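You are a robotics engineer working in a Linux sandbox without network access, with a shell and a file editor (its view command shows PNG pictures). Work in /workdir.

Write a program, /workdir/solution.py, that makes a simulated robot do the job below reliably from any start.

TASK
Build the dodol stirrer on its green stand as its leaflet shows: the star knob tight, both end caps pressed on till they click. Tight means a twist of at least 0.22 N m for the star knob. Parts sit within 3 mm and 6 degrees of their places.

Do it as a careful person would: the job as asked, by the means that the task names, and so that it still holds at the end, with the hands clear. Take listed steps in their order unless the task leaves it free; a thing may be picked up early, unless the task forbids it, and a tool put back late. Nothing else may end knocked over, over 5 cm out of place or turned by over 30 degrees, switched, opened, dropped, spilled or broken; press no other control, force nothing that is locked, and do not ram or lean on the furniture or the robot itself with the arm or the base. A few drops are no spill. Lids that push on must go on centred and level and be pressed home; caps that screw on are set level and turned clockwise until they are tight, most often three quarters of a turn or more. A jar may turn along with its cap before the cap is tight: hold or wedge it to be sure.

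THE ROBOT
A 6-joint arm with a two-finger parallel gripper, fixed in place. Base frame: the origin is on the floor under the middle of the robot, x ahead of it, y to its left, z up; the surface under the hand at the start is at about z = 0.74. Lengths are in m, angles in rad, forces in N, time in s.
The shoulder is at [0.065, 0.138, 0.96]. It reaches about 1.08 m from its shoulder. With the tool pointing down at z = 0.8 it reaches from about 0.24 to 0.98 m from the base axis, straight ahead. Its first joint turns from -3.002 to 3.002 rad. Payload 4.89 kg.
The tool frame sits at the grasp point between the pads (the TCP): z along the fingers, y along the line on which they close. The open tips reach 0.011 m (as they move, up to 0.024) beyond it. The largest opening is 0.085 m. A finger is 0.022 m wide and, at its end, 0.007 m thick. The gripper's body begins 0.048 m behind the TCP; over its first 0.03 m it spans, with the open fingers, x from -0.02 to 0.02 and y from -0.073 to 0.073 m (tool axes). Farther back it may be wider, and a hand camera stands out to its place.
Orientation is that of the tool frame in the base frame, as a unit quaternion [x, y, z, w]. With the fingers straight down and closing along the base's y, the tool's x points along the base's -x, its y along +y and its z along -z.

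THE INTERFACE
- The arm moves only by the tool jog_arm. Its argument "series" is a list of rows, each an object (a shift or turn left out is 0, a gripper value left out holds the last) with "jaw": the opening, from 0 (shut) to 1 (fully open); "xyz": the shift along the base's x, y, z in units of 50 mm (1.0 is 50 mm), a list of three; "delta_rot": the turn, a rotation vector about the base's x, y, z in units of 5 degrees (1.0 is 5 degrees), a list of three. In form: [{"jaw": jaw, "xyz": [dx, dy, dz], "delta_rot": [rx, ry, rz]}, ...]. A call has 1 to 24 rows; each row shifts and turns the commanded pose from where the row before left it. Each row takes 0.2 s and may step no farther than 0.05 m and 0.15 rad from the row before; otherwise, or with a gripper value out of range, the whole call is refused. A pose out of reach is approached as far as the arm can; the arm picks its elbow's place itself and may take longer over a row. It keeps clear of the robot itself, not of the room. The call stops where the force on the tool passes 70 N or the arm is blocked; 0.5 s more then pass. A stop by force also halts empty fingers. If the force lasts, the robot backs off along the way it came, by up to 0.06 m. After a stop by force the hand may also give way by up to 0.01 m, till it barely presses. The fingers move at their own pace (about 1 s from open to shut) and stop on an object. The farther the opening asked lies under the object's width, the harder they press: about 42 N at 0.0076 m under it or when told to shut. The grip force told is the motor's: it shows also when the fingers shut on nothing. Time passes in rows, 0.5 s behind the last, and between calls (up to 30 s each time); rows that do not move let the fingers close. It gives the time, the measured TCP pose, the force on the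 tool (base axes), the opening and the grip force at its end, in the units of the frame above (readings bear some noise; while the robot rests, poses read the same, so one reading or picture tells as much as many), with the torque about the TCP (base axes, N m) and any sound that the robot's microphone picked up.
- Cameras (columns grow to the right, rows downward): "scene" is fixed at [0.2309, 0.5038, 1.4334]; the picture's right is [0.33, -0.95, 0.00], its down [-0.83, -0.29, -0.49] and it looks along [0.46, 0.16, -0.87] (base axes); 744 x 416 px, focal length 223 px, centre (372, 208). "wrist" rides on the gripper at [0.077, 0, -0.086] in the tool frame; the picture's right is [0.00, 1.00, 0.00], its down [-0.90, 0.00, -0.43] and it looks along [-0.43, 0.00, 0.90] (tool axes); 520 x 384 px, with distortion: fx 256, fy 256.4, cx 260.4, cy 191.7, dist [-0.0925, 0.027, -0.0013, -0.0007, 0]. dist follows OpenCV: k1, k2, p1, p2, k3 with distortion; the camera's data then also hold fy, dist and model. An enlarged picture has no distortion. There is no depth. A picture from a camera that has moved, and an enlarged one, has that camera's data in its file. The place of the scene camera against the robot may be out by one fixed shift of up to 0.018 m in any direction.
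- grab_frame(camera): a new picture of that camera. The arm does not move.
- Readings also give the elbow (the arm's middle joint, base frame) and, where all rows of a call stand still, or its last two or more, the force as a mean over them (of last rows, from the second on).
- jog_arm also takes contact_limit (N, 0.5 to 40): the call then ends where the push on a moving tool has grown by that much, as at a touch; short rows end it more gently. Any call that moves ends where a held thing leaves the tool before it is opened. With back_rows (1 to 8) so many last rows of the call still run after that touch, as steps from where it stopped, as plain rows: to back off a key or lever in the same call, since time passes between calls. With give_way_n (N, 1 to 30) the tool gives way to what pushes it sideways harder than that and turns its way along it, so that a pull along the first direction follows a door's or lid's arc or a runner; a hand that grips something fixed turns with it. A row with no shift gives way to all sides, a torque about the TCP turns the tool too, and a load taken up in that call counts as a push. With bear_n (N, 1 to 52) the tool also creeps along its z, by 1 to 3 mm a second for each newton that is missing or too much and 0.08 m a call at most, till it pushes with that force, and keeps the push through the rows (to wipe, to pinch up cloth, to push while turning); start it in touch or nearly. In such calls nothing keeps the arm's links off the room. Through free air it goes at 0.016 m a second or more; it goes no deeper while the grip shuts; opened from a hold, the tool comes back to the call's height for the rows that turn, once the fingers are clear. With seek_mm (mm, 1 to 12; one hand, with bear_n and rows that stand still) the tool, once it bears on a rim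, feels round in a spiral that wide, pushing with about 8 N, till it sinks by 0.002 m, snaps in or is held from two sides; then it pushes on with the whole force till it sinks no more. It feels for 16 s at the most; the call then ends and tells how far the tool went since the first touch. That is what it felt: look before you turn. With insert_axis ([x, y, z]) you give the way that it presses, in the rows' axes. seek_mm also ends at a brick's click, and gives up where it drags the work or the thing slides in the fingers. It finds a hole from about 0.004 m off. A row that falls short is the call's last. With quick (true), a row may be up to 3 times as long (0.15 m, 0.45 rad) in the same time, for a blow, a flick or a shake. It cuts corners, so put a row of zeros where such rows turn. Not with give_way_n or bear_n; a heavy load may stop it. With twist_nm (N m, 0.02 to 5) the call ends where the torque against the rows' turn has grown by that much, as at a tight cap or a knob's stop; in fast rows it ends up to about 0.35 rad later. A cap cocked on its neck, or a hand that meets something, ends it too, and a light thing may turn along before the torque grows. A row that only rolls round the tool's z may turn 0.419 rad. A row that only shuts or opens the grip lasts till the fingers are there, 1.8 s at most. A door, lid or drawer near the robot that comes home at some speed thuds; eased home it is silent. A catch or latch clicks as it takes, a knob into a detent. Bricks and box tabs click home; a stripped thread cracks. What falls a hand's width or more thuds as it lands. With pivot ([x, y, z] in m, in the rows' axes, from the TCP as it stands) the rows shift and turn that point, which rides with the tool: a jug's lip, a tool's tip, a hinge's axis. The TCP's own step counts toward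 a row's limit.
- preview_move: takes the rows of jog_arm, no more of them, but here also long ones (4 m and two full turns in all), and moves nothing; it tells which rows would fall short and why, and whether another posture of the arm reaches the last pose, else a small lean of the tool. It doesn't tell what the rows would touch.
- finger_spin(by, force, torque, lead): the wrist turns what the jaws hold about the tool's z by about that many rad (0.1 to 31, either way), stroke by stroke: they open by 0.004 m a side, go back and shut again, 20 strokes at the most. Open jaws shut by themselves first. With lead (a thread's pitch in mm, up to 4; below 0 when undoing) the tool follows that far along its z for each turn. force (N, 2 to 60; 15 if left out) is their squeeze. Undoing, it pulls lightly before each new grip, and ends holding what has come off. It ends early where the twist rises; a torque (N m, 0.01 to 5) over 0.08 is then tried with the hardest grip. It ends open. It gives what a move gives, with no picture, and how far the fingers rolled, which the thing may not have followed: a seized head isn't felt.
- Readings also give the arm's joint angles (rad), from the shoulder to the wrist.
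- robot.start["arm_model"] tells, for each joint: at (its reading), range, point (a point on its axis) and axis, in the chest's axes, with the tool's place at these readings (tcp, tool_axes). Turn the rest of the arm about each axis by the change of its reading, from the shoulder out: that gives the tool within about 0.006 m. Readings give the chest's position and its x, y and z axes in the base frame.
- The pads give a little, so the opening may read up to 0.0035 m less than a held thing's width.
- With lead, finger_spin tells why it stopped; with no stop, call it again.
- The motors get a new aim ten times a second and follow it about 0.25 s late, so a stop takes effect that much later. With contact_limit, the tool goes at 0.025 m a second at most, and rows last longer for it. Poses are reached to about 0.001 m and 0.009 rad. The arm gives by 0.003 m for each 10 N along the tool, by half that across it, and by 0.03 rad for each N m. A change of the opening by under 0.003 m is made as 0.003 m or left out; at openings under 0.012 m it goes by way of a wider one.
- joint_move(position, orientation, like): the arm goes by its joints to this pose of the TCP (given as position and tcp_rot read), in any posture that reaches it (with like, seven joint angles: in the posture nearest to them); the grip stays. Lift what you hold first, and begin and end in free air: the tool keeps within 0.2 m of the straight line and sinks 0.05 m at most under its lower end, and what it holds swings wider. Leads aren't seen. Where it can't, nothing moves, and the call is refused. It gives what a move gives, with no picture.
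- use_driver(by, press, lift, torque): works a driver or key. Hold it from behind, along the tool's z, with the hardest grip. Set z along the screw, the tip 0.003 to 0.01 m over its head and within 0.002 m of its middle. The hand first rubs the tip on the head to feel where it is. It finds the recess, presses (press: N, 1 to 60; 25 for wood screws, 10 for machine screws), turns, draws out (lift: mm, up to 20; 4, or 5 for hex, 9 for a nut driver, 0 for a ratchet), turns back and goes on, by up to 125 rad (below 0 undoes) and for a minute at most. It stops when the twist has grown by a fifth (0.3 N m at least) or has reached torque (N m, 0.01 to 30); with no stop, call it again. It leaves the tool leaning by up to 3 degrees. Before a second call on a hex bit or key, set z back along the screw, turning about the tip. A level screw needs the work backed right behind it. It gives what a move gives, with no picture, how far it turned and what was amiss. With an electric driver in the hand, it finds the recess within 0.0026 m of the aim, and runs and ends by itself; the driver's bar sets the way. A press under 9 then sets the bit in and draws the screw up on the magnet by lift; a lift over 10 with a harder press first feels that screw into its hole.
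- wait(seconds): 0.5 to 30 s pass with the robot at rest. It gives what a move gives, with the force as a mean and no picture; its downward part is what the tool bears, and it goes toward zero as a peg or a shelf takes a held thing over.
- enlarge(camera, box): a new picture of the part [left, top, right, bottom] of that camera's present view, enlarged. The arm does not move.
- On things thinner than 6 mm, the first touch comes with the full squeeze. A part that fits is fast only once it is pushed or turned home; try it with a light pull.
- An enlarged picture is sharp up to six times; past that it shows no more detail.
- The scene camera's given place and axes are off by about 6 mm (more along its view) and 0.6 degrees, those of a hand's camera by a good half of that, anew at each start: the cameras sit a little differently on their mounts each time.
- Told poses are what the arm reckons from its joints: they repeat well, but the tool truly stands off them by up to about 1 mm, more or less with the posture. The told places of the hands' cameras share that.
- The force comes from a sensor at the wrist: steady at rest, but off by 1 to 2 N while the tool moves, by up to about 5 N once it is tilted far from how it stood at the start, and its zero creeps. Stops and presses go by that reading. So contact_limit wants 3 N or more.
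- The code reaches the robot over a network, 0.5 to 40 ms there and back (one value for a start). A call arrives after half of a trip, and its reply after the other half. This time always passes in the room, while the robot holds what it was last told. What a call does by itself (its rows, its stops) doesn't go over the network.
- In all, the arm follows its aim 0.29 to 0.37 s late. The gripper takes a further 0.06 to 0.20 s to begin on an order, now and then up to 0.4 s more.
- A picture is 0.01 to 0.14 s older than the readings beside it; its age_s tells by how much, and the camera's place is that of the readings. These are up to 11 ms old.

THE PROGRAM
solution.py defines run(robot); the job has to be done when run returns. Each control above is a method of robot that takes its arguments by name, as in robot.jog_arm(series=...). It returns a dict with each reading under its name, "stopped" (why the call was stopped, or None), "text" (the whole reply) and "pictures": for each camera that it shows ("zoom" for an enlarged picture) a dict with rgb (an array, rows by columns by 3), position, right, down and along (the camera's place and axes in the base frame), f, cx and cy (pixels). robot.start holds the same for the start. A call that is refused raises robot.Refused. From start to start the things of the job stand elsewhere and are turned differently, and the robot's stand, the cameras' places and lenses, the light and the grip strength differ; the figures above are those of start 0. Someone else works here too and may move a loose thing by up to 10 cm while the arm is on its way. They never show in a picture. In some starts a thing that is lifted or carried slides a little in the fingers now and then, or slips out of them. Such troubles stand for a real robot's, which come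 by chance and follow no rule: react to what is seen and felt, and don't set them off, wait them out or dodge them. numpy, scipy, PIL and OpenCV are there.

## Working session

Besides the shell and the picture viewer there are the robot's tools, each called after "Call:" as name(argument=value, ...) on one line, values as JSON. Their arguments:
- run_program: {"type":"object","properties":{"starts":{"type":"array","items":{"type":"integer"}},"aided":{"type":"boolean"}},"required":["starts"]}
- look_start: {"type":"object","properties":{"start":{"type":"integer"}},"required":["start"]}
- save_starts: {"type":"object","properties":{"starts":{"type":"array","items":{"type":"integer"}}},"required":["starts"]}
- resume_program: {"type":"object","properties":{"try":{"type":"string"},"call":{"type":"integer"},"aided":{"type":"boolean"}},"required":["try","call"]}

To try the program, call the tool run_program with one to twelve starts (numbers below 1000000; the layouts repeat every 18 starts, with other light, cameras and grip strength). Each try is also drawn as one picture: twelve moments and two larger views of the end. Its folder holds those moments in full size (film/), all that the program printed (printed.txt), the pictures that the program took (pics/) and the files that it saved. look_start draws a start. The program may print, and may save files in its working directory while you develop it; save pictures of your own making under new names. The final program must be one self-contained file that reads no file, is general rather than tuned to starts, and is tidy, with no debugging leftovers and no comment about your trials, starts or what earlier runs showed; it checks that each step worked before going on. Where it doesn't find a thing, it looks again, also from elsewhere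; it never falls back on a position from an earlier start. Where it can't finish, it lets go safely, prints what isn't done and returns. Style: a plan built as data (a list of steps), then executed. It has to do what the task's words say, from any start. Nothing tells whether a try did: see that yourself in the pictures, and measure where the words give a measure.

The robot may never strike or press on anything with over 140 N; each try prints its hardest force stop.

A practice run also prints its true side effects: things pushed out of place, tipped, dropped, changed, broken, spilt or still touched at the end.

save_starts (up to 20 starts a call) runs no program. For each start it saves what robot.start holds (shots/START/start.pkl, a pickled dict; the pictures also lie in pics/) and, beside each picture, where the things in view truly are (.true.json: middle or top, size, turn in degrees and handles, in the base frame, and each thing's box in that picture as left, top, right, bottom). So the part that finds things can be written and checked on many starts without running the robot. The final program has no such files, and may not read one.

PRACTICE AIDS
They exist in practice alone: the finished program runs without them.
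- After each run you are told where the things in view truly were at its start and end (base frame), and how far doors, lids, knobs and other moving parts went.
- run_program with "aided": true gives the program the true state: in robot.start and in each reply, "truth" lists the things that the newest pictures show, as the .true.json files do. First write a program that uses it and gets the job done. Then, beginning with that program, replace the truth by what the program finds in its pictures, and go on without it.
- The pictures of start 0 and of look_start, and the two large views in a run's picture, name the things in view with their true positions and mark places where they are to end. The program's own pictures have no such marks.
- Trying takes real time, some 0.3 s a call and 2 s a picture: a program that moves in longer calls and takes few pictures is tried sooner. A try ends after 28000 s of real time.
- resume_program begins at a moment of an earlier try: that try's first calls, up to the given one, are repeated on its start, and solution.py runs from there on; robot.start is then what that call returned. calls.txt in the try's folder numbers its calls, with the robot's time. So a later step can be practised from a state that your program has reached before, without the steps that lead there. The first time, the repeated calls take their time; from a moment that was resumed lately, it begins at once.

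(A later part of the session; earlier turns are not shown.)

```bash
cd /workdir/dev; cat p3_fit.py p4_search.py
```

```text
from p1_geometry import *  # DEV


# ---------------------------------------------------------------- pictures and edge fitting

class Camera:
    """What is learnt about one of the robot's cameras: the correction of its told place and its tone for the table."""

    def __init__(self, trust=1.0):
        self.mount = np.eye(4)
        self.table = np.log(np.array([130, 113, 99], np.float32))
        self.trust = trust


class Eye:
    """A pinhole view. `hidden` holds the faces of the robot's own parts before it."""

    def __init__(self, told, f, width, height, centre=None, source=Camera()):
        self.told, self.source, self.f, self.width, self.height = told, source, f, width, height
        self.centre = np.array([width / 2, height / 2] if centre is None else centre) - 0.5
        self.hidden = np.zeros((0, 3, 3))

    @property
    def camera(self):
        return self.told @ self.source.mount

    def pixels(self, seen):
        """Pixels of points given in the camera's frame."""
        return self.f * seen[..., :2] / np.maximum(seen[..., 2:], 1e-3) + self.centre

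    def project(self, points):
        return self.pixels(apply(inv(self.camera), points))

    def inside(self, pixels, margin=2):
        return ((pixels > margin) & (pixels < [self.width - 1 - margin, self.height - 1 - margin])).all(-1)

    def on_plane(self, pixels, z):
        """Where the pixels' rays meet a level plane."""
        flat = (np.asarray(pixels, float) - self.centre) / self.f
        rays = np.concatenate([flat, np.ones_like(flat[..., :1])], -1) @ self.camera[:3, :3].T
        return self.camera[:3, 3] + rays * ((z - self.camera[2, 3]) / rays[..., 2:])

    def takes_in(self, point, radius):
        seen = apply(inv(self.camera), point)
        return seen[2] > 0.02 and self.inside(self.pixels(seen), -1.5 * radius * self.f / seen[2])

    def scale(self, point):
        """Pixels to a metre at a point."""
        return self.f / max(apply(inv(self.camera), point)[2], 0.02)


class View(Eye):
    """An undistorted picture with its camera."""

    def __init__(self, picture, source):
        self.rgb = np.ascontiguousarray(picture['rgb'])
        axes = np.array([picture['right'], picture['down'], picture['along']]).T
        told = pose(Rotation.from_matrix(axes).as_matrix(), picture['position'])
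        super().__init__(told, picture['f'], *self.rgb.shape[1::-1], (picture['cx'], picture['cy']), source)
        self.tone = cv2.GaussianBlur(np.log(self.rgb.astype(np.float32) + 20), (0, 0), 0.8)

    def sample(self, image, points):
        """The values of an image of this view at points of the room, and which of them lie in the picture."""
        seen = apply(inv(self.camera), points)
        pixels = np.clip(self.pixels(seen), -9, 9999).astype(np.float32)
        return cv2.remap(image, pixels[..., 0], pixels[..., 1], cv2.INTER_LINEAR), self.inside(pixels) & (seen[..., 2] > 0.02)

    def shadow(self, faces):
        """A mask of the pixels that faces, given in the camera's frame, cover."""
        mask = np.zeros((self.height, self.width), np.uint8)
        for corners in self.pixels(faces[(faces[:, :, 2] > 0.01).all(1)]).round().astype(np.int32):
            cv2.fillConvexPoly(mask, corners, 1)
        return mask


def covered(points, faces, slack=0.8 * MM):
    """Which points lie behind one of the faces; both in the camera's frame."""
    if not len(faces) or not len(points):
        return np.zeros(len(points), bool)
    faces = faces[(faces[:, :, 2] > 0.005).all(1)]
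    flat, spot = faces[:, :, :2] / faces[:, :, 2:], points[:, :2] / points[:, 2:]
    faces = faces[((flat.max(1) > spot.min(0)) & (flat.min(1) < spot.max(0))).all(1)]
    a, b, c = faces[:, 0], faces[:, 1], faces[:, 2]
    sides = np.stack([np.cross(b, c), np.cross(c, a), np.cross(a, b)])
    volume = np.einsum('ij,ij->i', a, sides[0])
    front = volume < -1e-13
    sides = (sides[:, front] / volume[front, None]).astype(np.float32)
    near = (points * (1 - slack / np.linalg.norm(points, axis=1, keepdims=True))).astype(np.float32)
    u, v, w = (near @ side.T for side in sides)
    return ((u >= 0) & (v >= 0) & (w >= 0) & (u + v + w > 1)).any(1)


def outline(shape, T, view, others=None, count=320):
    """Points on the edges of a shape that a view shows: (edge numbers, points in the shape's frame)."""
    seen = inv(view.camera) @ T
    eye = inv(seen)[:3, 3]
    edges = shape.edges
    ray = eye - edges[:, 0]
    first, second = (np.einsum('ij,ij->i', ray, edges[:, k]) > 0 for k in (2, 3))
    chosen = np.flatnonzero((first != second) | (shape.creased & first))
    ends = view.pixels(apply(seen, edges[chosen, :2]))
    length = np.minimum(np.linalg.norm(ends[:, 1] - ends[:, 0], axis=1), 2000)
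    total = np.r_[0, np.cumsum(length)]
    step = max(total[-1] / count, 2.5)
    marks = np.arange(step / 2, total[-1], step)
    k = np.searchsorted(total, marks) - 1
    number, part = chosen[k], ((marks - total[k]) / length[k])[:, None]
    points = edges[number, 0] * (1 - part) + edges[number, 1] * part
    there = apply(seen, points)
    keep = view.inside(view.pixels(there)) & (there[:, 2] > 0.02)
    number, points, there = number[keep], points[keep], there[keep]
    faces = [apply(seen, shape.faces), view.hidden]
    if others is not None:
        faces.append(apply(inv(view.camera), others))
    keep = ~covered(there, np.concatenate(faces))
    return number[keep], points[keep]


class Match:
    """The edges in a picture that lie near a shape's outline, and how a motion would shift that outline."""

    def __init__(self, shape, T, view, visible, reach):
        self.number, self.local = visible
        self.trust = view.source.trust
        seen = inv(view.camera) @ T
        self.points = apply(T, self.local)
        self.seen = apply(seen, self.local)
        way = unit(shape.edges[self.number, 1] - shape.edges[self.number, 0]) @ seen[:3, :3].T
        self.pixels = view.pixels(self.seen)
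        along = unit(view.pixels(self.seen + 1e-4 * way) - self.pixels)
        self.normal = np.c_[-along[:, 1], along[:, 0]]
        depth = self.seen[:, 2:]
        self.slope = np.c_[self.normal, -(self.normal * self.seen[:, :2]).sum(1, keepdims=True) / depth] * view.f / depth
        self.world_slope = self.slope @ view.camera[:3, :3].T
        self.offsets, self.strength = self._search(view, along, reach)

    def _search(self, view, along, reach, keep=5):
        steps = np.arange(-reach - 2, reach + 3, dtype=np.float32)
        lines = []
        for side in (-1.5, 0, 1.5):
            at = (self.pixels + side * along)[:, None] + steps[:, None] * self.normal[:, None]
            at = at.astype(np.float32)
            lines.append(cv2.remap(view.tone, at[..., 0], at[..., 1], cv2.INTER_LINEAR, borderMode=cv2.BORDER_REPLICATE))
        mean = sum(lines) / 3
        across = contrast((mean[:, 2:] - mean[:, :-2]) / 2)
        edge = np.maximum(across - contrast((lines[2] - lines[0])[:, 1:-1] / 3), 0)
        left, mid, right = across[:, :-2], across[:, 1:-1], across[:, 2:]
        peak = np.where((mid > left) & (mid >= right), edge[:, 1:-1], 0)
        exact = steps[2:-2] + 0.5 * (left - right) / np.minimum(left - 2 * mid + right, -1e-9)
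        best = np.argsort(-peak / (1 + np.abs(steps[2:-2]) / reach), axis=1)[:, :keep]
        peak = np.take_along_axis(peak, best, 1)
        return np.where(peak > 0, np.take_along_axis(exact, best, 1), 99), peak ** 2 / (peak ** 2 + 0.025 ** 2)

    def pull(self, shifted, spread):
        """For each point: how far its edge is off, and the weight of that."""
        off = self.offsets - shifted[:, None]
        weight = self.strength * np.exp(-0.5 * (off / spread) ** 2)
        total = weight.sum(1)
        return (weight * off).sum(1) / (total + 1e-9), total / (total + 0.15)

    def support(self, shifted, spread):
        return (self.strength * np.exp(-0.5 * ((self.offsets - shifted[:, None]) / spread) ** 2)).max(1)

    def by_body(self, about):
        """Pixel shift for a turn about a point and a shift of the shape, in base axes."""
        return np.c_[np.cross(self.points - about, self.world_slope), self.world_slope]

    def by_mount(self):
        """Pixel shift for a turn and a shift of the camera, in its own axes."""
        return -np.c_[np.cross(self.seen, self.slope), self.slope]


def contrast(step):
    """The size of a step in log colour; a change of hue counts more than one of brightness."""
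    grey = step.mean(-1, keepdims=True)
    return np.sqrt(grey[..., 0] ** 2 + 3 * ((step - grey) ** 2).mean(-1))
from p3_fit import *  # DEV
from p2_parts import *  # DEV


# ---------------------------------------------------------------- searching a picture for a thing

# A colour is a set of ramps (weights, from, to) over red less green, green less blue and lightness, all against the table's.
COLOURS = {
    'green': [((-1, 0, 0), 0.14, 0.28), ((0, 1, 0), -0.3, -0.15)],
    'yellow': [((0, 1, 0), 0.27, 0.45)],
    'red': [((1, 0, 0), 0.28, 0.42), ((1, -1, 0), 0.2, 0.35)],
    'blue': [((0, -1, 0), 0.18, 0.32)],
    'brown': [((1, -0.45, -0.12), 0.04, 0.1), ((-1, 0, 0), -0.45, -0.35), ((1, 0, 0), 0.02, 0.08)],
    'wood': [((1, 1, 0.3), 0.12, 0.25), ((1, 0, 0), 0.02, 0.07)],
    'black': [((-1, -1, 0), 0.06, 0.16), ((0, 0, -1), -0.15, 0.25), ((1, 0, 0), -0.27, -0.18), ((0, 1, 0), -0.33, -0.23)],
    'white': [((-1, -1, 0), 0.06, 0.14), ((0, 0, 1), 0.15, 0.4), ((1, 0, 0), -0.25, -0.17)],
    'grey': [((-1, -1, 0), 0.06, 0.16), ((1, 0, 0), -0.22, -0.15)],
    'mirror': [],
}


def likeness(tone, colour, table):
    """How much each pixel looks like a colour, from 0 to 1."""
    shade = (tone - table) @ np.array([[1, -1, 0], [0, 1, -1], [1 / 3, 1 / 3, 1 / 3]], np.float32).T
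    like = np.full(tone.shape[:-1], 1.0 if COLOURS[colour] else 0.0, np.float32)
    for weights, low, high in COLOURS[colour]:
        like *= np.clip((shade @ np.float32(weights) - low) / (high - low), 0, 1)
    return like


@functools.cache
def rests(kind):
    """The attitudes in which a kind lies still on a level top, the upright one first."""
    planes = ConvexHull(kind.shape.corners - kind.weight_at).equations
    planes = planes[np.argsort(-planes[:, 3])]
    plumb = -planes[:, 3:] * planes[:, :3]
    steady = (plumb @ planes[:, :3].T + planes[:, 3]).max(1) < 0.005 * MM
    downs = []
    for down in planes[steady, :3]:
        alike = np.array([apply(spin(a), down) for a in np.arange(0, 2 * np.pi, 2 * np.pi / (kind.fold or 48))])
        if all((alike @ known).max() < np.cos(12 * DEG) for known in downs):
            downs.append(down)
    return [rot(swing(down, -EZ)) for down in sorted(downs, key=lambda down: down[2])]


def template_size(kind):
    return np.clip(kind.shape.radius / (1.4 * MM), 18, 45)


@functools.cache
def attitudes(kind, which):
    """Turns to try, with the height of the middle for each: 'upright', 'resting' or 'any'."""
    step = 4.5 / template_size(kind)
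    headings = lambda fold: [spin(a)[:3, :3] for a in np.linspace(0, 2 * np.pi / fold, int(2 * np.pi / fold / step) + 1, endpoint=False)]
    turns = headings(kind.fold) if kind.fold else [np.eye(3)]
    if which == 'resting':
        turns += [H @ R for R in rests(kind)[1:] for H in headings(1)]
    if which == 'any':
        step = 0.22
        rolls = headings(kind.fold) if kind.fold else [np.eye(3)]
        turns = [rot(swing(EZ, up)) @ H for up in sphere(260) for H in rolls]
    turns = np.array(turns)
    return turns, TABLE_Z + 4 * MM - ((kind.shape.corners - kind.shape.middle) @ turns[:, 2].T).min(0)


@functools.cache
class Templates:
    """How a kind looks from all sides: points on its visible edges and on its visible paint, in its own frame."""
    SIDES = sphere(260)
    EDGE_POINTS, PAINT_POINTS = 72, 24

    def __init__(self, kind):
        self.kind = kind
        n = len(self.SIDES)
        self.ready = np.zeros(n, bool)
        self.points, self.ways = np.zeros((2, n, self.EDGE_POINTS, 3), np.float32)
        self.paint = np.zeros((n, self.PAINT_POINTS, 3), np.float32)

    def _make(self, k):
        shape, side = self.kind.shape, self.SIDES[k]
        axes = rot(swing(EZ, -side))
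        away = max(0.45, 2.5 * shape.radius)
        eye = Eye(pose(axes, shape.middle + away * side), 280 * away / shape.radius, 1000, 1000)
        number, points = outline(shape, np.eye(4), eye, count=300)
        pick = np.linspace(0, len(points) - 1, self.EDGE_POINTS).astype(int)
        self.points[k] = points[pick]
        self.ways[k] = unit(shape.edges[number[pick], 1] - shape.edges[number[pick], 0])
        spots = painted_spots(self.kind, np.eye(4), eye)
        self.paint[k] = spots[np.linspace(0, len(spots) - 1, self.PAINT_POINTS).astype(int)]
        self.ready[k] = True

    def seen_from(self, sides):
        nearest = np.argmax(sides @ self.SIDES.T, axis=1)
        for k in set(nearest[~self.ready[nearest]]):
            self._make(k)
        return self.points[nearest], self.ways[nearest], self.paint[nearest]


def painted_spots(kind, T, view, others=None):
    """Points of a thing's paint that a view shows, in the thing's frame."""
    seen = inv(view.camera) @ T
    there = apply(seen, kind.spots)
    faces = [apply(seen, kind.shape.faces), view.hidden] + ([] if others is None else [apply(inv(view.camera), others)])
    return kind.spots[view.inside(view.pixels(there)) & ~covered(there, np.concatenate(faces))]


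def edge_maps(tone, bins=8):
    """For each direction across an edge: how surely such an edge lies at or next to a pixel."""
    dx, dy = (cv2.Sobel(tone, cv2.CV_32F, *d) / 8 for d in ((1, 0), (0, 1)))
    dx, dy = (np.dstack([d.mean(2), d - d.mean(2, keepdims=True)]) for d in (dx, dy))
    xx, yy, xy = (dx * dx).sum(2), (dy * dy).sum(2), (dx * dy).sum(2)
    power = xx + yy
    strength = power / (power + 0.04 ** 2) * np.sqrt(power / (cv2.dilate(power, np.ones((3, 3))) + 1e-9))
    maps = []
    for k in range(bins):
        agree = ((xx - yy) * np.cos(2 * np.pi * k / bins) + 2 * xy * np.sin(2 * np.pi * k / bins)) / (power + 1e-9)
        found = cv2.dilate((strength * np.maximum(agree, 0) ** 2).astype(np.float32), np.ones((2, 2)))
        found = cv2.GaussianBlur(found, (0, 0), 0.7)
        maps.append(found - 0.7 * cv2.blur(found, (15, 15)))
    return np.array(maps)


def match_templates(kind, view, spot, turns, heights, slack, size, keep):
    """The best poses of a kind whose middle shows near a spot, among the turns with their middles' heights."""
    shape, camera = kind.shape, view.camera
    pixel = view.project(spot)
    zoom = size / (shape.radius * view.scale(spot))
    reach = int(np.ceil(slack / shape.radius * size / 2)) * 2
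    half = int(1.7 * size) + reach + 3
    fine = int(np.ceil(1 / zoom))
    warp = np.c_[fine * zoom * np.eye(2), fine * (half + 0.5 - zoom * pixel) - 0.5]
    tone = cv2.warpAffine(view.tone, warp, (fine * (2 * half + 1),) * 2, borderMode=cv2.BORDER_REPLICATE)
    tone = cv2.GaussianBlur(cv2.resize(tone, (2 * half + 1,) * 2, interpolation=cv2.INTER_AREA), (0, 0), 0.5)
    maps = np.concatenate([edge_maps(tone), likeness(tone, kind.colour, view.source.table)[None]])
    middles = view.on_plane(np.tile(pixel, (len(turns), 1)), heights[:, None])
    sides = np.einsum('hji,hj->hi', turns, unit(camera[:3, 3] - middles))
    points, ways, paint = Templates(kind).seen_from(sides)
    to_camera = (camera[:3, :3].T @ turns).transpose(0, 2, 1)
    origin = apply(inv(camera), middles)[:, None]
    flat = lambda local: (view.pixels((local - shape.middle) @ to_camera + origin) - pixel) * zoom
    at = flat(points)
    along = flat(points + 1e-3 * ways) - at
    layer = np.round(np.arctan2(along[..., 0], -along[..., 1]) / np.pi * 8).astype(int) % 8
    layer = np.c_[layer, np.full(paint.shape[:2], 8)]
    at = np.clip(np.round(np.concatenate([at, flat(paint)], 1)).astype(int), reach + 1 - half, half - reach - 1) + half
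    weight = np.r_[np.full(points.shape[1], 1 / points.shape[1]), np.full(paint.shape[1], 0.4 / paint.shape[1])].astype(np.float32)
    windows = np.lib.stride_tricks.sliding_window_view(maps, (2 * reach + 1,) * 2, (1, 2))
    scores, shifts = [], []
    for h in range(len(turns)):
        total = weight @ windows[layer[h], at[h, :, 1] - reach, at[h, :, 0] - reach].reshape(len(weight), -1)
        best = total.argmax()
        scores.append(total[best])
        shifts.append(divmod(best, 2 * reach + 1)[::-1])
    found = []
    for h in np.argsort(scores)[::-1][:30 * keep]:
        middle = view.on_plane(pixel + (np.array(shifts[h]) - reach) / zoom, heights[h])
        T = pose(turns[h], middle - turns[h] @ shape.middle)
        if all(apart(kind, T, other) > 0.3 * shape.radius for other in found):
            found.append(T)
        if len(found) == keep:
            break
    return found


def apart(kind, A, B):
    """How far the farthest corner of a thing moves between two poses, turns that don't show aside."""
    B = nearest_twin(kind, B, A)
    corners = kind.shape.corners[::len(kind.shape.corners) // 24 + 1]
    return np.linalg.norm(apply(A, corners) - apply(B, corners), axis=1).max()


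def nearest_twin(kind, T, like):
    """Of the poses that look the same as T, the one nearest to another."""
    turn = heading(inv(T) @ like)
    period = 2 * np.pi / kind.fold if kind.fold else 1e-9
    return T @ spin(turn - wrap(turn, period))


def matches(kind, T, views, spread, others=None, count=260):
    """The edges near a thing's outline in each view that shows it, with the spread in pixels."""
    middle = apply(T, kind.shape.middle)
    for view in views:
        visible = outline(kind.shape, T, view, others, count) if view.takes_in(middle, kind.shape.radius) else [[]]
        if len(visible[0]) > 5:
            width = max(spread * view.scale(middle), 0.9)
            yield view, Match(kind.shape, T, view, visible, int(2.2 * width + 2)), width


def solve(terms, doubt, drift=0.0):
    """The step that lays outlines on their edges. `doubt` is each unknown's spread, `drift` how far it has gone already."""
    firm = 1 / np.asarray(doubt) ** 2
    step = np.zeros(len(firm))
    for _ in range(5):
        H, g = np.diag(firm), -firm * (step + drift)
        for match, J, width in terms:
            off, weight = match.pull(J @ step, width)
            weight = 0.2 * match.trust * weight / width ** 2
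            H, g = H + (J.T * weight) @ J, g + J.T @ (weight * off)
        step = step + np.linalg.solve(H, g)
    return step


FREE = np.array([0.25, 0.25, 0.25, 0.02, 0.02, 0.006])
UPRIGHT = np.array([1e-6, 1e-6, 0.25, 0.02, 0.02, 0.006])
ON_LEVEL = np.array([1e-6, 1e-6, 0.25, 0.02, 0.02, 1e-6])


def refine(kind, T, views, spreads, doubt=FREE, others=None, count=260, frame=None):
    """Fits a pose to the edges in the views; gives the pose and the share of its outline that was found.

    `doubt` tells how far it may turn about and shift along the axes of `frame`, by default the base's axes at its middle.
    """
    about = apply(T, kind.shape.middle) if frame is None else frame[:3, 3]
    axes = np.eye(6) if frame is None else np.kron(np.eye(2), frame[:3, :3])
    drift = np.zeros(6)
    for spread in spreads:
        terms = [(match, match.by_body(about) @ axes, width) for _, match, width in matches(kind, T, views, spread * MM, others, count)]
        if not terms:
            return T, 0.0
        step = solve(terms, doubt, drift)
        turn, way = (axes @ step).reshape(2, 3)
        T, about, drift = moved(turned(T, turn, about), way), about + way, drift + step
    return T, np.concatenate([match.support(J @ step, width) for match, J, width in terms]).mean()


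def calibrate(things, views, cameras, spreads, room):
    """Corrects the cameras' mounts, and the places of things that stand level, until the views agree."""
    doubt = np.r_[np.tile([0.02] * 3 + [0.01] * 3, len(cameras)), np.tile(ON_LEVEL, len(things))]
    for spread in spreads:
        terms = []
        for k, thing in enumerate(things, len(cameras)):
            others = room.faces_near(thing.middle, thing.kind.shape.radius, [thing])
            for view, match, width in matches(thing.kind, thing.T, views, spread * MM, others, 400):
                J = np.zeros((len(match.points), len(doubt) // 6, 6))
                J[:, k] = match.by_body(thing.middle)
                J[:, cameras.index(view.source)] = match.by_mount()
                terms.append((match, J.reshape(len(J), -1), width))
        steps = solve(terms, doubt).reshape(-1, 6)
        for camera, step in zip(cameras, steps):
            camera.mount = camera.mount @ pose(rot(step[:3]), step[3:])
        for thing, step in zip(things, steps[len(cameras):]):
            thing.T = moved(turned(thing.T, step[:3], thing.middle), step[3:])
```

```bash
cd /workdir/dev; cat p5_room.py p5b_find.py p6_motion.py
```

```text
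from p4_search import *  # DEV


# ---------------------------------------------------------------- what stands on the table

UNSEEN_HEIGHT = 0.17


class Thing:
    def __init__(self, kind, T, views=()):
        self.kind, self.T, self.views = kind, T, list(views)
        self.fitted = self.level = False
        self._relief = None, None

    @property
    def loose(self):
        return not self.fitted and self.kind not in (STAND, BOARD, LEAFLET)

    @property
    def middle(self):
        return apply(self.T, self.kind.shape.middle)

    @property
    def faces(self):
        return apply(self.T, self.kind.shape.faces)

    def relief(self, grid):
        """The thing's top as a patch of the room's height map: (first cell, heights)."""
        placed = grid @ self.T
        if not np.array_equal(placed, self._relief[0]):
            self._relief = placed, top_heights(apply(placed, self.kind.shape.faces) / MM)
        return self._relief[1]


def top_heights(faces):
    first = np.floor(faces[..., :2].min((0, 1))).astype(int) - 1
    faces = faces - np.r_[first, 0]
    heights = np.zeros(np.ceil(faces[..., :2].max((0, 1))).astype(int)[::-1] + 2, np.float32)
    normals = unit(np.cross(faces[:, 1] - faces[:, 0], faces[:, 2] - faces[:, 0]))
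    for face, normal in zip(faces[normals[:, 2] > 0.01], normals[normals[:, 2] > 0.01]):
        low, high = np.floor(face.min(0)).astype(int), np.ceil(face.max(0)).astype(int) + 1
        patch = heights[low[1]:high[1], low[0]:high[0]]
        mask = cv2.fillConvexPoly(np.zeros(patch.shape, np.uint8), (16 * (face[:, :2] - low[:2])).astype(np.int32), 1, shift=4)
        x, y = np.arange(low[0], high[0]) - face[0, 0], np.arange(low[1], high[1])[:, None] - face[0, 1]
        plane = face[0, 2] - (normal[0] * x + normal[1] * y) / normal[2]
        np.maximum(patch, mask * np.clip(plane, face[:, 2].min(), face[:, 2].max()), out=patch)
    return first, heights


class Room:
    """The table and its things. The table's frame is the stand's: x towards the side wall, y towards the back wall.

    Until they are seen, the walls are taken to be close and the whole table to be covered with tall things.
    """

    def __init__(self, stand):
        self.stand = stand
        self.things = [stand] if stand else []
        self.side, self.back, self.front = 0.51, 0.33, -0.38
        self.unseen_height = UNSEEN_HEIGHT

    @property
    def frame(self):
        return spin(heading(self.stand.T), (*self.stand.T[:2, 3], TABLE_Z))

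    def all(self, kind):
        return [thing for thing in self.things if thing.kind is kind]

    def one(self, kind):
        return self.all(kind)[0]

    def faces_near(self, point, radius, without=()):
        """The faces of the things that could hide something near a point."""
        near = [thing.faces for thing in self.things
                if thing not in without and np.linalg.norm(thing.middle - point) < radius + thing.kind.shape.radius + 0.1]
        return np.concatenate(near + [np.zeros((0, 3, 3))])


class Space:
    """Tells how much room is left around the hand and the arm: a height map in mm, widened by several margins."""
    MARGINS = (1, 2, 4, 7, 12)
    CORNER, CELLS = (-0.75, -0.6), (1100, 1450)
    BALL = sphere(44)[sphere(44)[:, 2] < 0.15]

    def __init__(self, room, arm, without=(), besides=()):
        self.room, self.arm = room, arm
        self.to_table = inv(room.frame)
        self.grid = inv(shift(*self.CORNER)) @ self.to_table
        self.heights = np.zeros(self.CELLS, np.float32)
        self.heights[int((-0.4 - self.CORNER[1]) / MM):] = room.unseen_height / MM
        if room.unseen_height and not room.all(LEAFLET):
            self.heights[int((0.15 - self.CORNER[1]) / MM):] = 280
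        for thing in [*room.things, *besides]:
            if thing not in without:
                (x, y), patch = thing.relief(self.grid)
                cells = self.heights[max(y, 0):max(y + patch.shape[0], 0), max(x, 0):max(x + patch.shape[1], 0)]
                np.maximum(cells, patch[max(-y, 0):, max(-x, 0):][:cells.shape[0], :cells.shape[1]], out=cells)

    @classmethod
    def alone(cls, room, things):
        return cls(room, None, room.things, things)

    def widened(self):
        return [cv2.dilate(self.heights, cv2.getStructuringElement(cv2.MORPH_ELLIPSE, (2 * m + 1,) * 2)).ravel() for m in self.MARGINS]

    def cells(self, points):
        at = apply(self.grid, points) / MM
        x, y = (np.clip(at[..., k] + 0.5, 0, self.CELLS[1 - k] - 1).astype(int) for k in (0, 1))
        return y * self.CELLS[1] + x, at

    def ground(self, points):
        return self.heights.ravel()[self.cells(points)[0]] * MM + TABLE_Z

    def gap(self, points, above=0.0):
        """The margin in mm that the points keep sideways from everything that reaches up to `above` mm under them."""
        cells, at = self.cells(points)
        wall = min((self.room.side - self.CORNER[0]) / MM - at[:, 0].max(), (self.room.back - self.CORNER[1]) / MM - at[:, 1].max())
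        for margin, heights in zip(self.MARGINS[::-1], self.widened[::-1]):
            touching = at[:, 2] - above <= heights[cells]
            if not touching.any():
                return min(margin, wall - 2)
            cells, at = cells[touching], at[touching]
        return min(0, wall - 2)

    def hand_gap(self, T, opening, above=0.8):
        hand = Hand.at(opening)
        tips = self.gap(apply(T, hand.tip_points), above)
        return tips if tips <= 0 else min(tips, self.gap(apply(T, hand.back_points), above + 3))

    def arm_gap(self, q):
        centres, radii = self.arm.balls(q)
        return self.gap((centres[:, None] + (radii[:, None, None] + 2 * MM) * self.BALL).reshape(-1, 3), 8)
from p5_room import *  # DEV


# ---------------------------------------------------------------- finding things

def unexplained(view, room, colour):
    """Where a view shows a colour (for mirroring steel: sharp edges) that no known thing accounts for."""
    to_camera = inv(view.camera)
    if colour == 'mirror':
        steps = [cv2.Sobel(view.tone, cv2.CV_32F, *d) / 8 for d in ((1, 0), (0, 1))]
        found = np.clip(np.hypot(*(np.abs(step).max(2) for step in steps)) / 0.03 - 0.7, 0, 1)
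    else:
        found = likeness(view.tone, colour, view.source.table)
    mask = view.shadow(view.hidden)
    blind = mask.copy()
    for thing in room.things:
        if thing.kind is LEAFLET or thing.kind.colour == colour or colour == 'mirror':
            shadow = view.shadow(apply(to_camera, thing.faces))
            if thing.kind is LEAFLET:
                blind |= shadow
            elif thing.kind is BOARD and colour == 'mirror':
                shadow[:] = 0
                edges = view.project(apply(thing.T, BOARD.shape.edges[:, :2]))
                cv2.polylines(shadow, list(edges.round().astype(np.int32)), False, 1, 3)
            mask |= shadow
    grown = cv2.dilate(mask, np.ones((int(8 * MM * view.f / 0.5) | 1,) * 2, np.uint8))
    return found * (1 - grown), 1 - blind.astype(np.float32)


def likely_spots(kind, views, room, count, region):
    """The places on the table where a kind's colour shows most; `region` is a grid of points 3 mm apart."""
    paint = kind.spots.mean(0)
    size = np.linalg.norm((kind.spots - paint)[:, :2], axis=1).mean() / (3 * MM)
    points = region + min(paint[2] + 4 * MM, 0.035) * EZ
    total, seen = np.zeros((2, *region.shape[:2]), np.float32)
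    for view in views:
        values, inside = view.sample(np.dstack(unexplained(view, room, kind.colour)), points)
        total += values[..., 0] * inside
        seen += values[..., 1] * inside
    share = total / (seen + 0.5)
    share = cv2.GaussianBlur(share, (0, 0), 0.7 * size) - 0.6 * cv2.GaussianBlur(share, (0, 0), 2 * size)
    spots = []
    while len(spots) < count and share.max() > 0.015:
        row, column = np.unravel_index(share.argmax(), share.shape)
        spots.append(points[row, column])
        cv2.circle(share, (int(column), int(row)), int(1.7 * size + 2), 0, -1)
    return spots


def paint_share(kind, T, views, others=None):
    """How much of a thing's visible paint has its colour in the views."""
    shares = [[1.0]]
    for view in views if COLOURS[kind.colour] else ():
        spots = painted_spots(kind, T, view, others)
        if len(spots):
            shares.append(likeness(view.sample(view.tone, apply(T, spots)[None])[0], kind.colour, view.source.table)[0])
    return np.concatenate(shares).mean()


def sighting(kind, spot, views, room, which, slack=None):
    """The pose that best explains what the views show near a spot, with a score that is over 0.5 for a sure one."""
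    radius = kind.shape.radius
    if slack is None:
        slack = np.linalg.norm((kind.spots.mean(0) - kind.shape.middle)[:2]) + 0.45 * radius + 4 * MM
    others = room.faces_near(spot, radius + slack)
    views = [view for view in views if view.takes_in(spot, radius)]

    def clearness(view):
        ring = apply(inv(view.camera), spot + 0.6 * radius * sphere(24)[:12])
        open_to = view.inside(view.pixels(ring)) & ~covered(ring, np.concatenate([view.hidden, apply(inv(view.camera), others)]))
        return open_to.mean() ** 2 * view.scale(spot) * unit(view.camera[:3, 3] - spot)[2]

    views = sorted(views, key=clearness, reverse=True)[:4]
    size = template_size(kind) if which != 'any' else min(template_size(kind), 24)
    starts = []
    for view in views[:2]:
        for T in match_templates(kind, view, spot, *attitudes(kind, which), slack, size, 6 if which == 'any' else 4):
            if all(apart(kind, T, other) > 0.1 * radius for other in starts):
                starts.append(T)
    doubt = UPRIGHT if which == 'upright' else FREE
    coarse = max(2.2 * radius / size / MM, 2.0)
    rough = [refine(kind, T, views[:3], [coarse, 0.6 * coarse], doubt, None, 120) for T in starts]
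    best = -1, None
    for T, _ in sorted(rough, key=lambda fit: -fit[1])[:3]:
        T, support = refine(kind, T, views, [0.5 * coarse, 1.0, 0.8], doubt, others)
        sunk = TABLE_Z - apply(T, kind.shape.corners)[:, 2].min()
        score = support - 0.3 * (1 - paint_share(kind, T, views, others)) + 0.03 * (tilt(T) < 5 * DEG) - 30 * max(sunk - 2 * MM, 0)
        score -= 0.4 * max(1 - sum(len(outline(kind.shape, T, view, others, 100)[0]) for view in views) / 40, 0)
        best = max(best, (score, T), key=lambda entry: entry[0])
    return best


def find(kind, views, room, region, count=1):
    """Looks for things of a kind that the room doesn't hold yet; gives (score, pose) for each, the best first."""
    first = 'upright' if kind in (STAND, BOARD, PAN) else 'resting'
    seen = [sighting(kind, spot, views, room, first) + (spot,) for spot in likely_spots(kind, views, room, count + 4, region)]
    seen.sort(key=lambda entry: -entry[0])
    for k, (score, T, spot) in enumerate(seen):
        if first == 'resting' and (k < count and (score < 0.6 or tilt(T) > 5 * DEG) or seen[:count][-1][0] < 0.45):
            seen[k] = max(seen[k], sighting(kind, spot, views, room, 'any') + (spot,), key=lambda entry: entry[0])
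    found = []
    for score, T, _ in sorted(seen, key=lambda entry: -entry[0]):
        middle = None if T is None else apply(T, kind.shape.middle)
        if score > 0.3 and all(np.linalg.norm(apply(other, kind.shape.middle) - middle) > 0.5 * kind.shape.radius for _, other in found):
            found.append((score, T))
    return found[:count]


def table_grid(frame, x_span, y_span):
    x, y = np.meshgrid(np.arange(*x_span, 3 * MM), np.arange(*y_span, 3 * MM))
    return apply(frame, np.stack([x, y, 0 * x], -1))


def table_tone(views, frame):
    """The colour that the bare table has in the views."""
    points = table_grid(frame, (-0.3, 0.45), (-0.42, -0.2))[::3, ::3]
    return np.median(np.concatenate([tone[inside] for tone, inside in (view.sample(view.tone, points) for view in views)]), axis=0)


def table_edge(views, frame, span, strip):
    """How far along a frame's x the brown table gives way to the yellow wall."""
    points = table_grid(frame, span, strip)
    total = count = 0
    for view in views:
        tone, inside = view.sample(view.tone, points)
        yellow = np.clip((tone - view.source.table) @ np.float32([-1, 2, -1]), -0.05, 0.15)
        both = inside[:, 3:] & inside[:, :-3]
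        total, count = total + ((yellow[:, 3:] - yellow[:, :-3]) * both).sum(0), count + both.sum(0)
    return span[0] + 3 * MM * (1.5 + np.argmax(total / (count + 50)))


def find_leaflet(views, frame):
    """The pose behind the stand at which the card's rim is whiter than what lies just outside it."""
    low, high = LEAFLET.shape.corners[:, 0].max(), rot([-29.5 * DEG, 0, 0]) @ EZ
    rim = lambda out: np.r_[np.linspace(-low * EX, low * EX, 16) - out * high,
                            np.concatenate([np.linspace(0.02 * high, 0.28 * high, 10) + side * (low + out) * EX for side in (-1, 1)])]
    places = table_grid(frame, (-0.25, 0.2), (0.1, 0.22)).reshape(-1, 1, 3)
    best = -np.inf, None
    for turn in heading(frame) + np.arange(-8, 9) * DEG:
        score = 0
        for view in views:
            blue = view.tone[..., 2]
            (inner, seen), (outer, too) = (view.sample(blue, places + apply(spin(turn), rim(out))) for out in (-4 * MM, 4 * MM))
            score = score + (np.clip(inner - outer, -0.3, 0.5) * seen * too).sum(1)
        best = max(best, (score.max(), spin(turn, places[score.argmax(), 0])), key=lambda entry: entry[0])
    return best[1]
from p5b_find import *  # DEV


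# ---------------------------------------------------------------- moving and looking

class Trouble(Exception):
    """Something didn't go as planned."""


class Driver:
    """The robot's controls in terms of poses."""
    STEP, TURN = 0.045, 0.13

    def __init__(self, robot):
        self.robot = robot
        self.arm = Arm(robot.start)
        self.reply = robot.start
        self.opening = robot.start['grip_width']
        self.cameras = {'wrist': Camera(), 'scene': Camera(0.3)}
        self.lenses = robot.start['pictures']
        self.scene = View(self.lenses['scene'], self.cameras['scene'])
        self.camera_in_hand = inv(self.tool) @ View(self.lenses['wrist'], None).told

    @property
    def tool(self):
        return pose(Rotation.from_quat(self.reply['tcp_rot']).as_matrix(), self.reply['position'])

    @property
    def joints(self):
        return np.delete(self.reply['joint angles'], 2)

    @property
    def width(self):
        return self.reply['grip_width']

    def follow(self, poses, opening=None, **options):
        """Goes through the poses, a row for each; gives the reason if it was stopped."""
        poses = [self.tool, *poses]
        rows = [{'xyz': ((B[:3, 3] - A[:3, 3]) / 0.05).tolist(), 'delta_rot': (rotvec(B @ inv(A)) / (5 * DEG)).tolist()}
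                for A, B in zip(poses, poses[1:])]
        if opening is not None:
            self.opening = opening
            rows[0]['jaw'] = float(np.clip(opening / FULL_OPENING, 0, 1))
        for k in range(0, len(rows), 24):
            self.reply = self.robot.jog_arm(series=rows[k:k + 24], **options)
            if self.reply['stopped']:
                break
        return self.reply['stopped']

    def line(self, A, B, step=STEP):
        count = int(max(np.linalg.norm(B[:3, 3] - A[:3, 3]) / step, angle_between(A, B) / self.TURN * self.STEP / step)) + 1
        return [between(A, B, k / count) for k in range(1, count + 1)]

    def straight(self, T, step=STEP, **options):
        return self.follow(self.line(self.tool, T, step), **options)

    def set_jaws(self, opening):
        self.follow([self.tool], opening)

    def sweep(self, corners):
        """Joint angles along a path through the corners, no more than a row apart."""
        path = []
        for a, b in zip(corners, corners[1:]):
            fine = [self.arm.tool_pose(q) for q in np.linspace(a, b, 5)]
            rows = max(max(np.linalg.norm(B[:3, 3] - A[:3, 3]) / self.STEP, angle_between(A, B) / self.TURN)
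                       for A, B in zip(fine, fine[1:]))
            path += list(np.linspace(a, b, int(4 * rows) + 2)[1:]) if rows > 1e-3 else []
        return path

    def route(self, goal, gap):
        """A path of joint angles that keeps the best margin; `gap` tells the margin at a set of angles."""
        start = self.joints
        drawn_in = lambda q, s: q + s * np.r_[0, np.array([-0.2, 1.75, 1.55, np.pi / 2]) - q[1:5], 0]
        ways = [[start, drawn_in(start, a), drawn_in(goal, b), goal] for a, b in itertools.product((0, 0.25, 0.5, 1), repeat=2)]
        ways += [[start, *(drawn_in(q, 1) + turn * np.eye(6)[0] for q in (start, goal)), goal] for turn in (0.3, 0.6)]
        ways.sort(key=lambda way: np.abs(np.diff(way, axis=0) * [1, 1, 1, 0.4, 0.4, 0.3]).max(1).sum())
        ends = gap(start), gap(goal)
        for wanted in (12, 4):
            for way in ways:
                path = self.sweep(way)
                checks = [(a + b) / 2 for a, b in zip([start] + path, path)] + path
                if all(gap(q) >= min(wanted, *(end + 100 * np.abs(q - at).max() for end, at in zip(ends, (start, goal)))) - 1 for q in checks):
                    return path
        return None

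    def travel(self, T, space, load=None, opening=None):
        """Goes to a pose in free air, if there is a way; `load` holds the points of a held thing in the tool frame."""
        def gap(q):
            tool = self.arm.tool_pose(q)
            gaps = [space.arm_gap(q), *(space.hand_gap(tool, o, 10) for o in openings)]
            return min(gaps if load is None else gaps + [space.gap(apply(tool, load), 10)])

        openings = {self.width} if opening is None else {self.width, opening}
        goal = self.arm.joints(T, 0.0)
        path = None if goal is None else self.route(goal, gap)
        if path is None:
            return False
        poses = [self.arm.tool_pose(q) for q in path[:-1]] + [T]
        poses = [B for A, C in zip([self.tool] + poses, poses) for B in self.line(A, C, 1.08 * self.STEP)]
        stopped = self.follow(poses, opening)
        if stopped:
            raise Trouble(stopped)
        return True

    def eye(self, camera, tool=None):
        if camera == 'scene':
            return self.scene
        lens = self.lenses[camera]
        told = (self.tool if tool is None else tool) @ self.camera_in_hand
        return Eye(told, lens['f'], *lens['rgb'].shape[1::-1], (lens['cx'], lens['cy']), self.cameras[camera])

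    def enlarge(self, camera, box):
        picture = self.robot.enlarge(camera=camera, box=[int(round(edge)) for edge in box])['pictures']['zoom']
        return self._view(camera, picture)

    def _view(self, camera, picture):
        view = View(picture, self.cameras[camera])
        if camera == 'wrist':
            view.tool = view.told @ inv(self.camera_in_hand)
            self.reply = dict(self.reply, position=view.tool[:3, 3], tcp_rot=Rotation.from_matrix(view.tool[:3, :3]).as_quat())
            view.hidden = apply(inv(self.camera_in_hand @ view.source.mount), Hand.at(max(self.width, 0)).faces)
        else:
            view.hidden = apply(inv(view.camera), self.arm.faces(self.joints, max(self.width, 0)))
        return view

    def close_up(self, camera, points):
        """An enlarged picture that takes in the points, as far as the camera sees them."""
        eye = self.eye(camera)
        size = np.array([eye.width, eye.height])
        pixels = np.clip(eye.project(points), 0, size)
        low, high = pixels.min(0), pixels.max(0)
        span = size * np.clip(((high - low) / size).max(), 1 / 6, 1)
        corner = np.clip((low + high - span) / 2, 0, size - span)
        return self.enlarge(camera, np.r_[corner, corner + span])

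    def panorama(self, camera, box, zoom):
        """One sharp picture of a large part of a camera's view, joined from enlarged ones."""
        eye = self.eye(camera)
        size = np.array([eye.width, eye.height])
        low, high, span = np.maximum(box[:2], 0), np.minimum(box[2:], size), size / zoom
        high = np.maximum(high, np.minimum(low + span, size))
        low = np.minimum(low, high - span)
        counts = np.ceil((high - low - 5) / (span - 5) - 0.01).astype(int)
        corners = itertools.product(*(np.linspace(low[k], high[k] - span[k], counts[k]) for k in (0, 1)))
        tiles = [self.enlarge(camera, np.r_[corner, corner + span]) for corner in corners]
        return self._view(camera, joined(tiles))


def joined(tiles):
    """One picture from overlapping ones of the same camera, evened out in brightness."""
    f = np.mean([tile.f for tile in tiles])
    size = np.array([tiles[0].width, tiles[0].height])
    first = np.min([-tile.centre * f / tile.f for tile in tiles], 0)
    extent = tuple((np.max([(size - tile.centre) * f / tile.f for tile in tiles], 0) - first).astype(int))
    feather = cv2.distanceTransform(np.pad(np.ones(size[::-1] - 2, np.uint8), 1), cv2.DIST_L1, 3)
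    total, weight = np.zeros((*extent[::-1], 3), np.float32), np.zeros(extent[::-1], np.float32)
    for tile in tiles:
        warp = np.c_[f / tile.f * np.eye(2), -first - tile.centre * f / tile.f]
        share, rgb = cv2.warpAffine(feather, warp, extent), cv2.warpAffine(tile.rgb, warp, extent).astype(np.float32)
        both = (share > 1) & (weight > 1)
        if both.sum() > 200:
            rgb *= np.median(total[both] / weight[both, None] / (rgb[both] + 0.5), axis=0)
        total += share[..., None] * rgb
        weight += share
    columns = np.flatnonzero((weight > 0).mean(0) > 0.85)[2:-2]
    rows = np.flatnonzero((weight[:, columns] > 0).mean(1) > 0.98)
    rgb = (total / np.maximum(weight, 1e-6)[..., None])[rows[0]:rows[-1], columns[0]:columns[-1]]
    right, down, along, position = tiles[0].told[:3].T
    return {'rgb': np.clip(rgb, 0, 255).astype(np.uint8), 'f': f, 'cx': 0.5 - first[0] - columns[0], 'cy': 0.5 - first[1] - rows[0],
            'right': right, 'down': down, 'along': along, 'position': position}


def tool_facing(azimuth, pitch):
    """The tool's axes when its camera side faces away from an azimuth and its fingers are raised towards it."""
    y = bearing(azimuth + np.pi / 2)
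    z = np.sin(pitch) * bearing(azimuth) - np.cos(pitch) * EZ
    return np.array([np.cross(y, z), y, z]).T


def viewpoint(target, distance, azimuth, pitch, above_axis=14 * DEG):
    """The tool pose from which the hand's camera has a target in the part of its picture that the fingers leave free."""
    R = tool_facing(azimuth, pitch)
    ray = R @ CAMERA[:3, :3] @ [0, -np.sin(above_axis), np.cos(above_axis)]
    return pose(R, target - distance * ray - R @ CAMERA[:3, 3])
```

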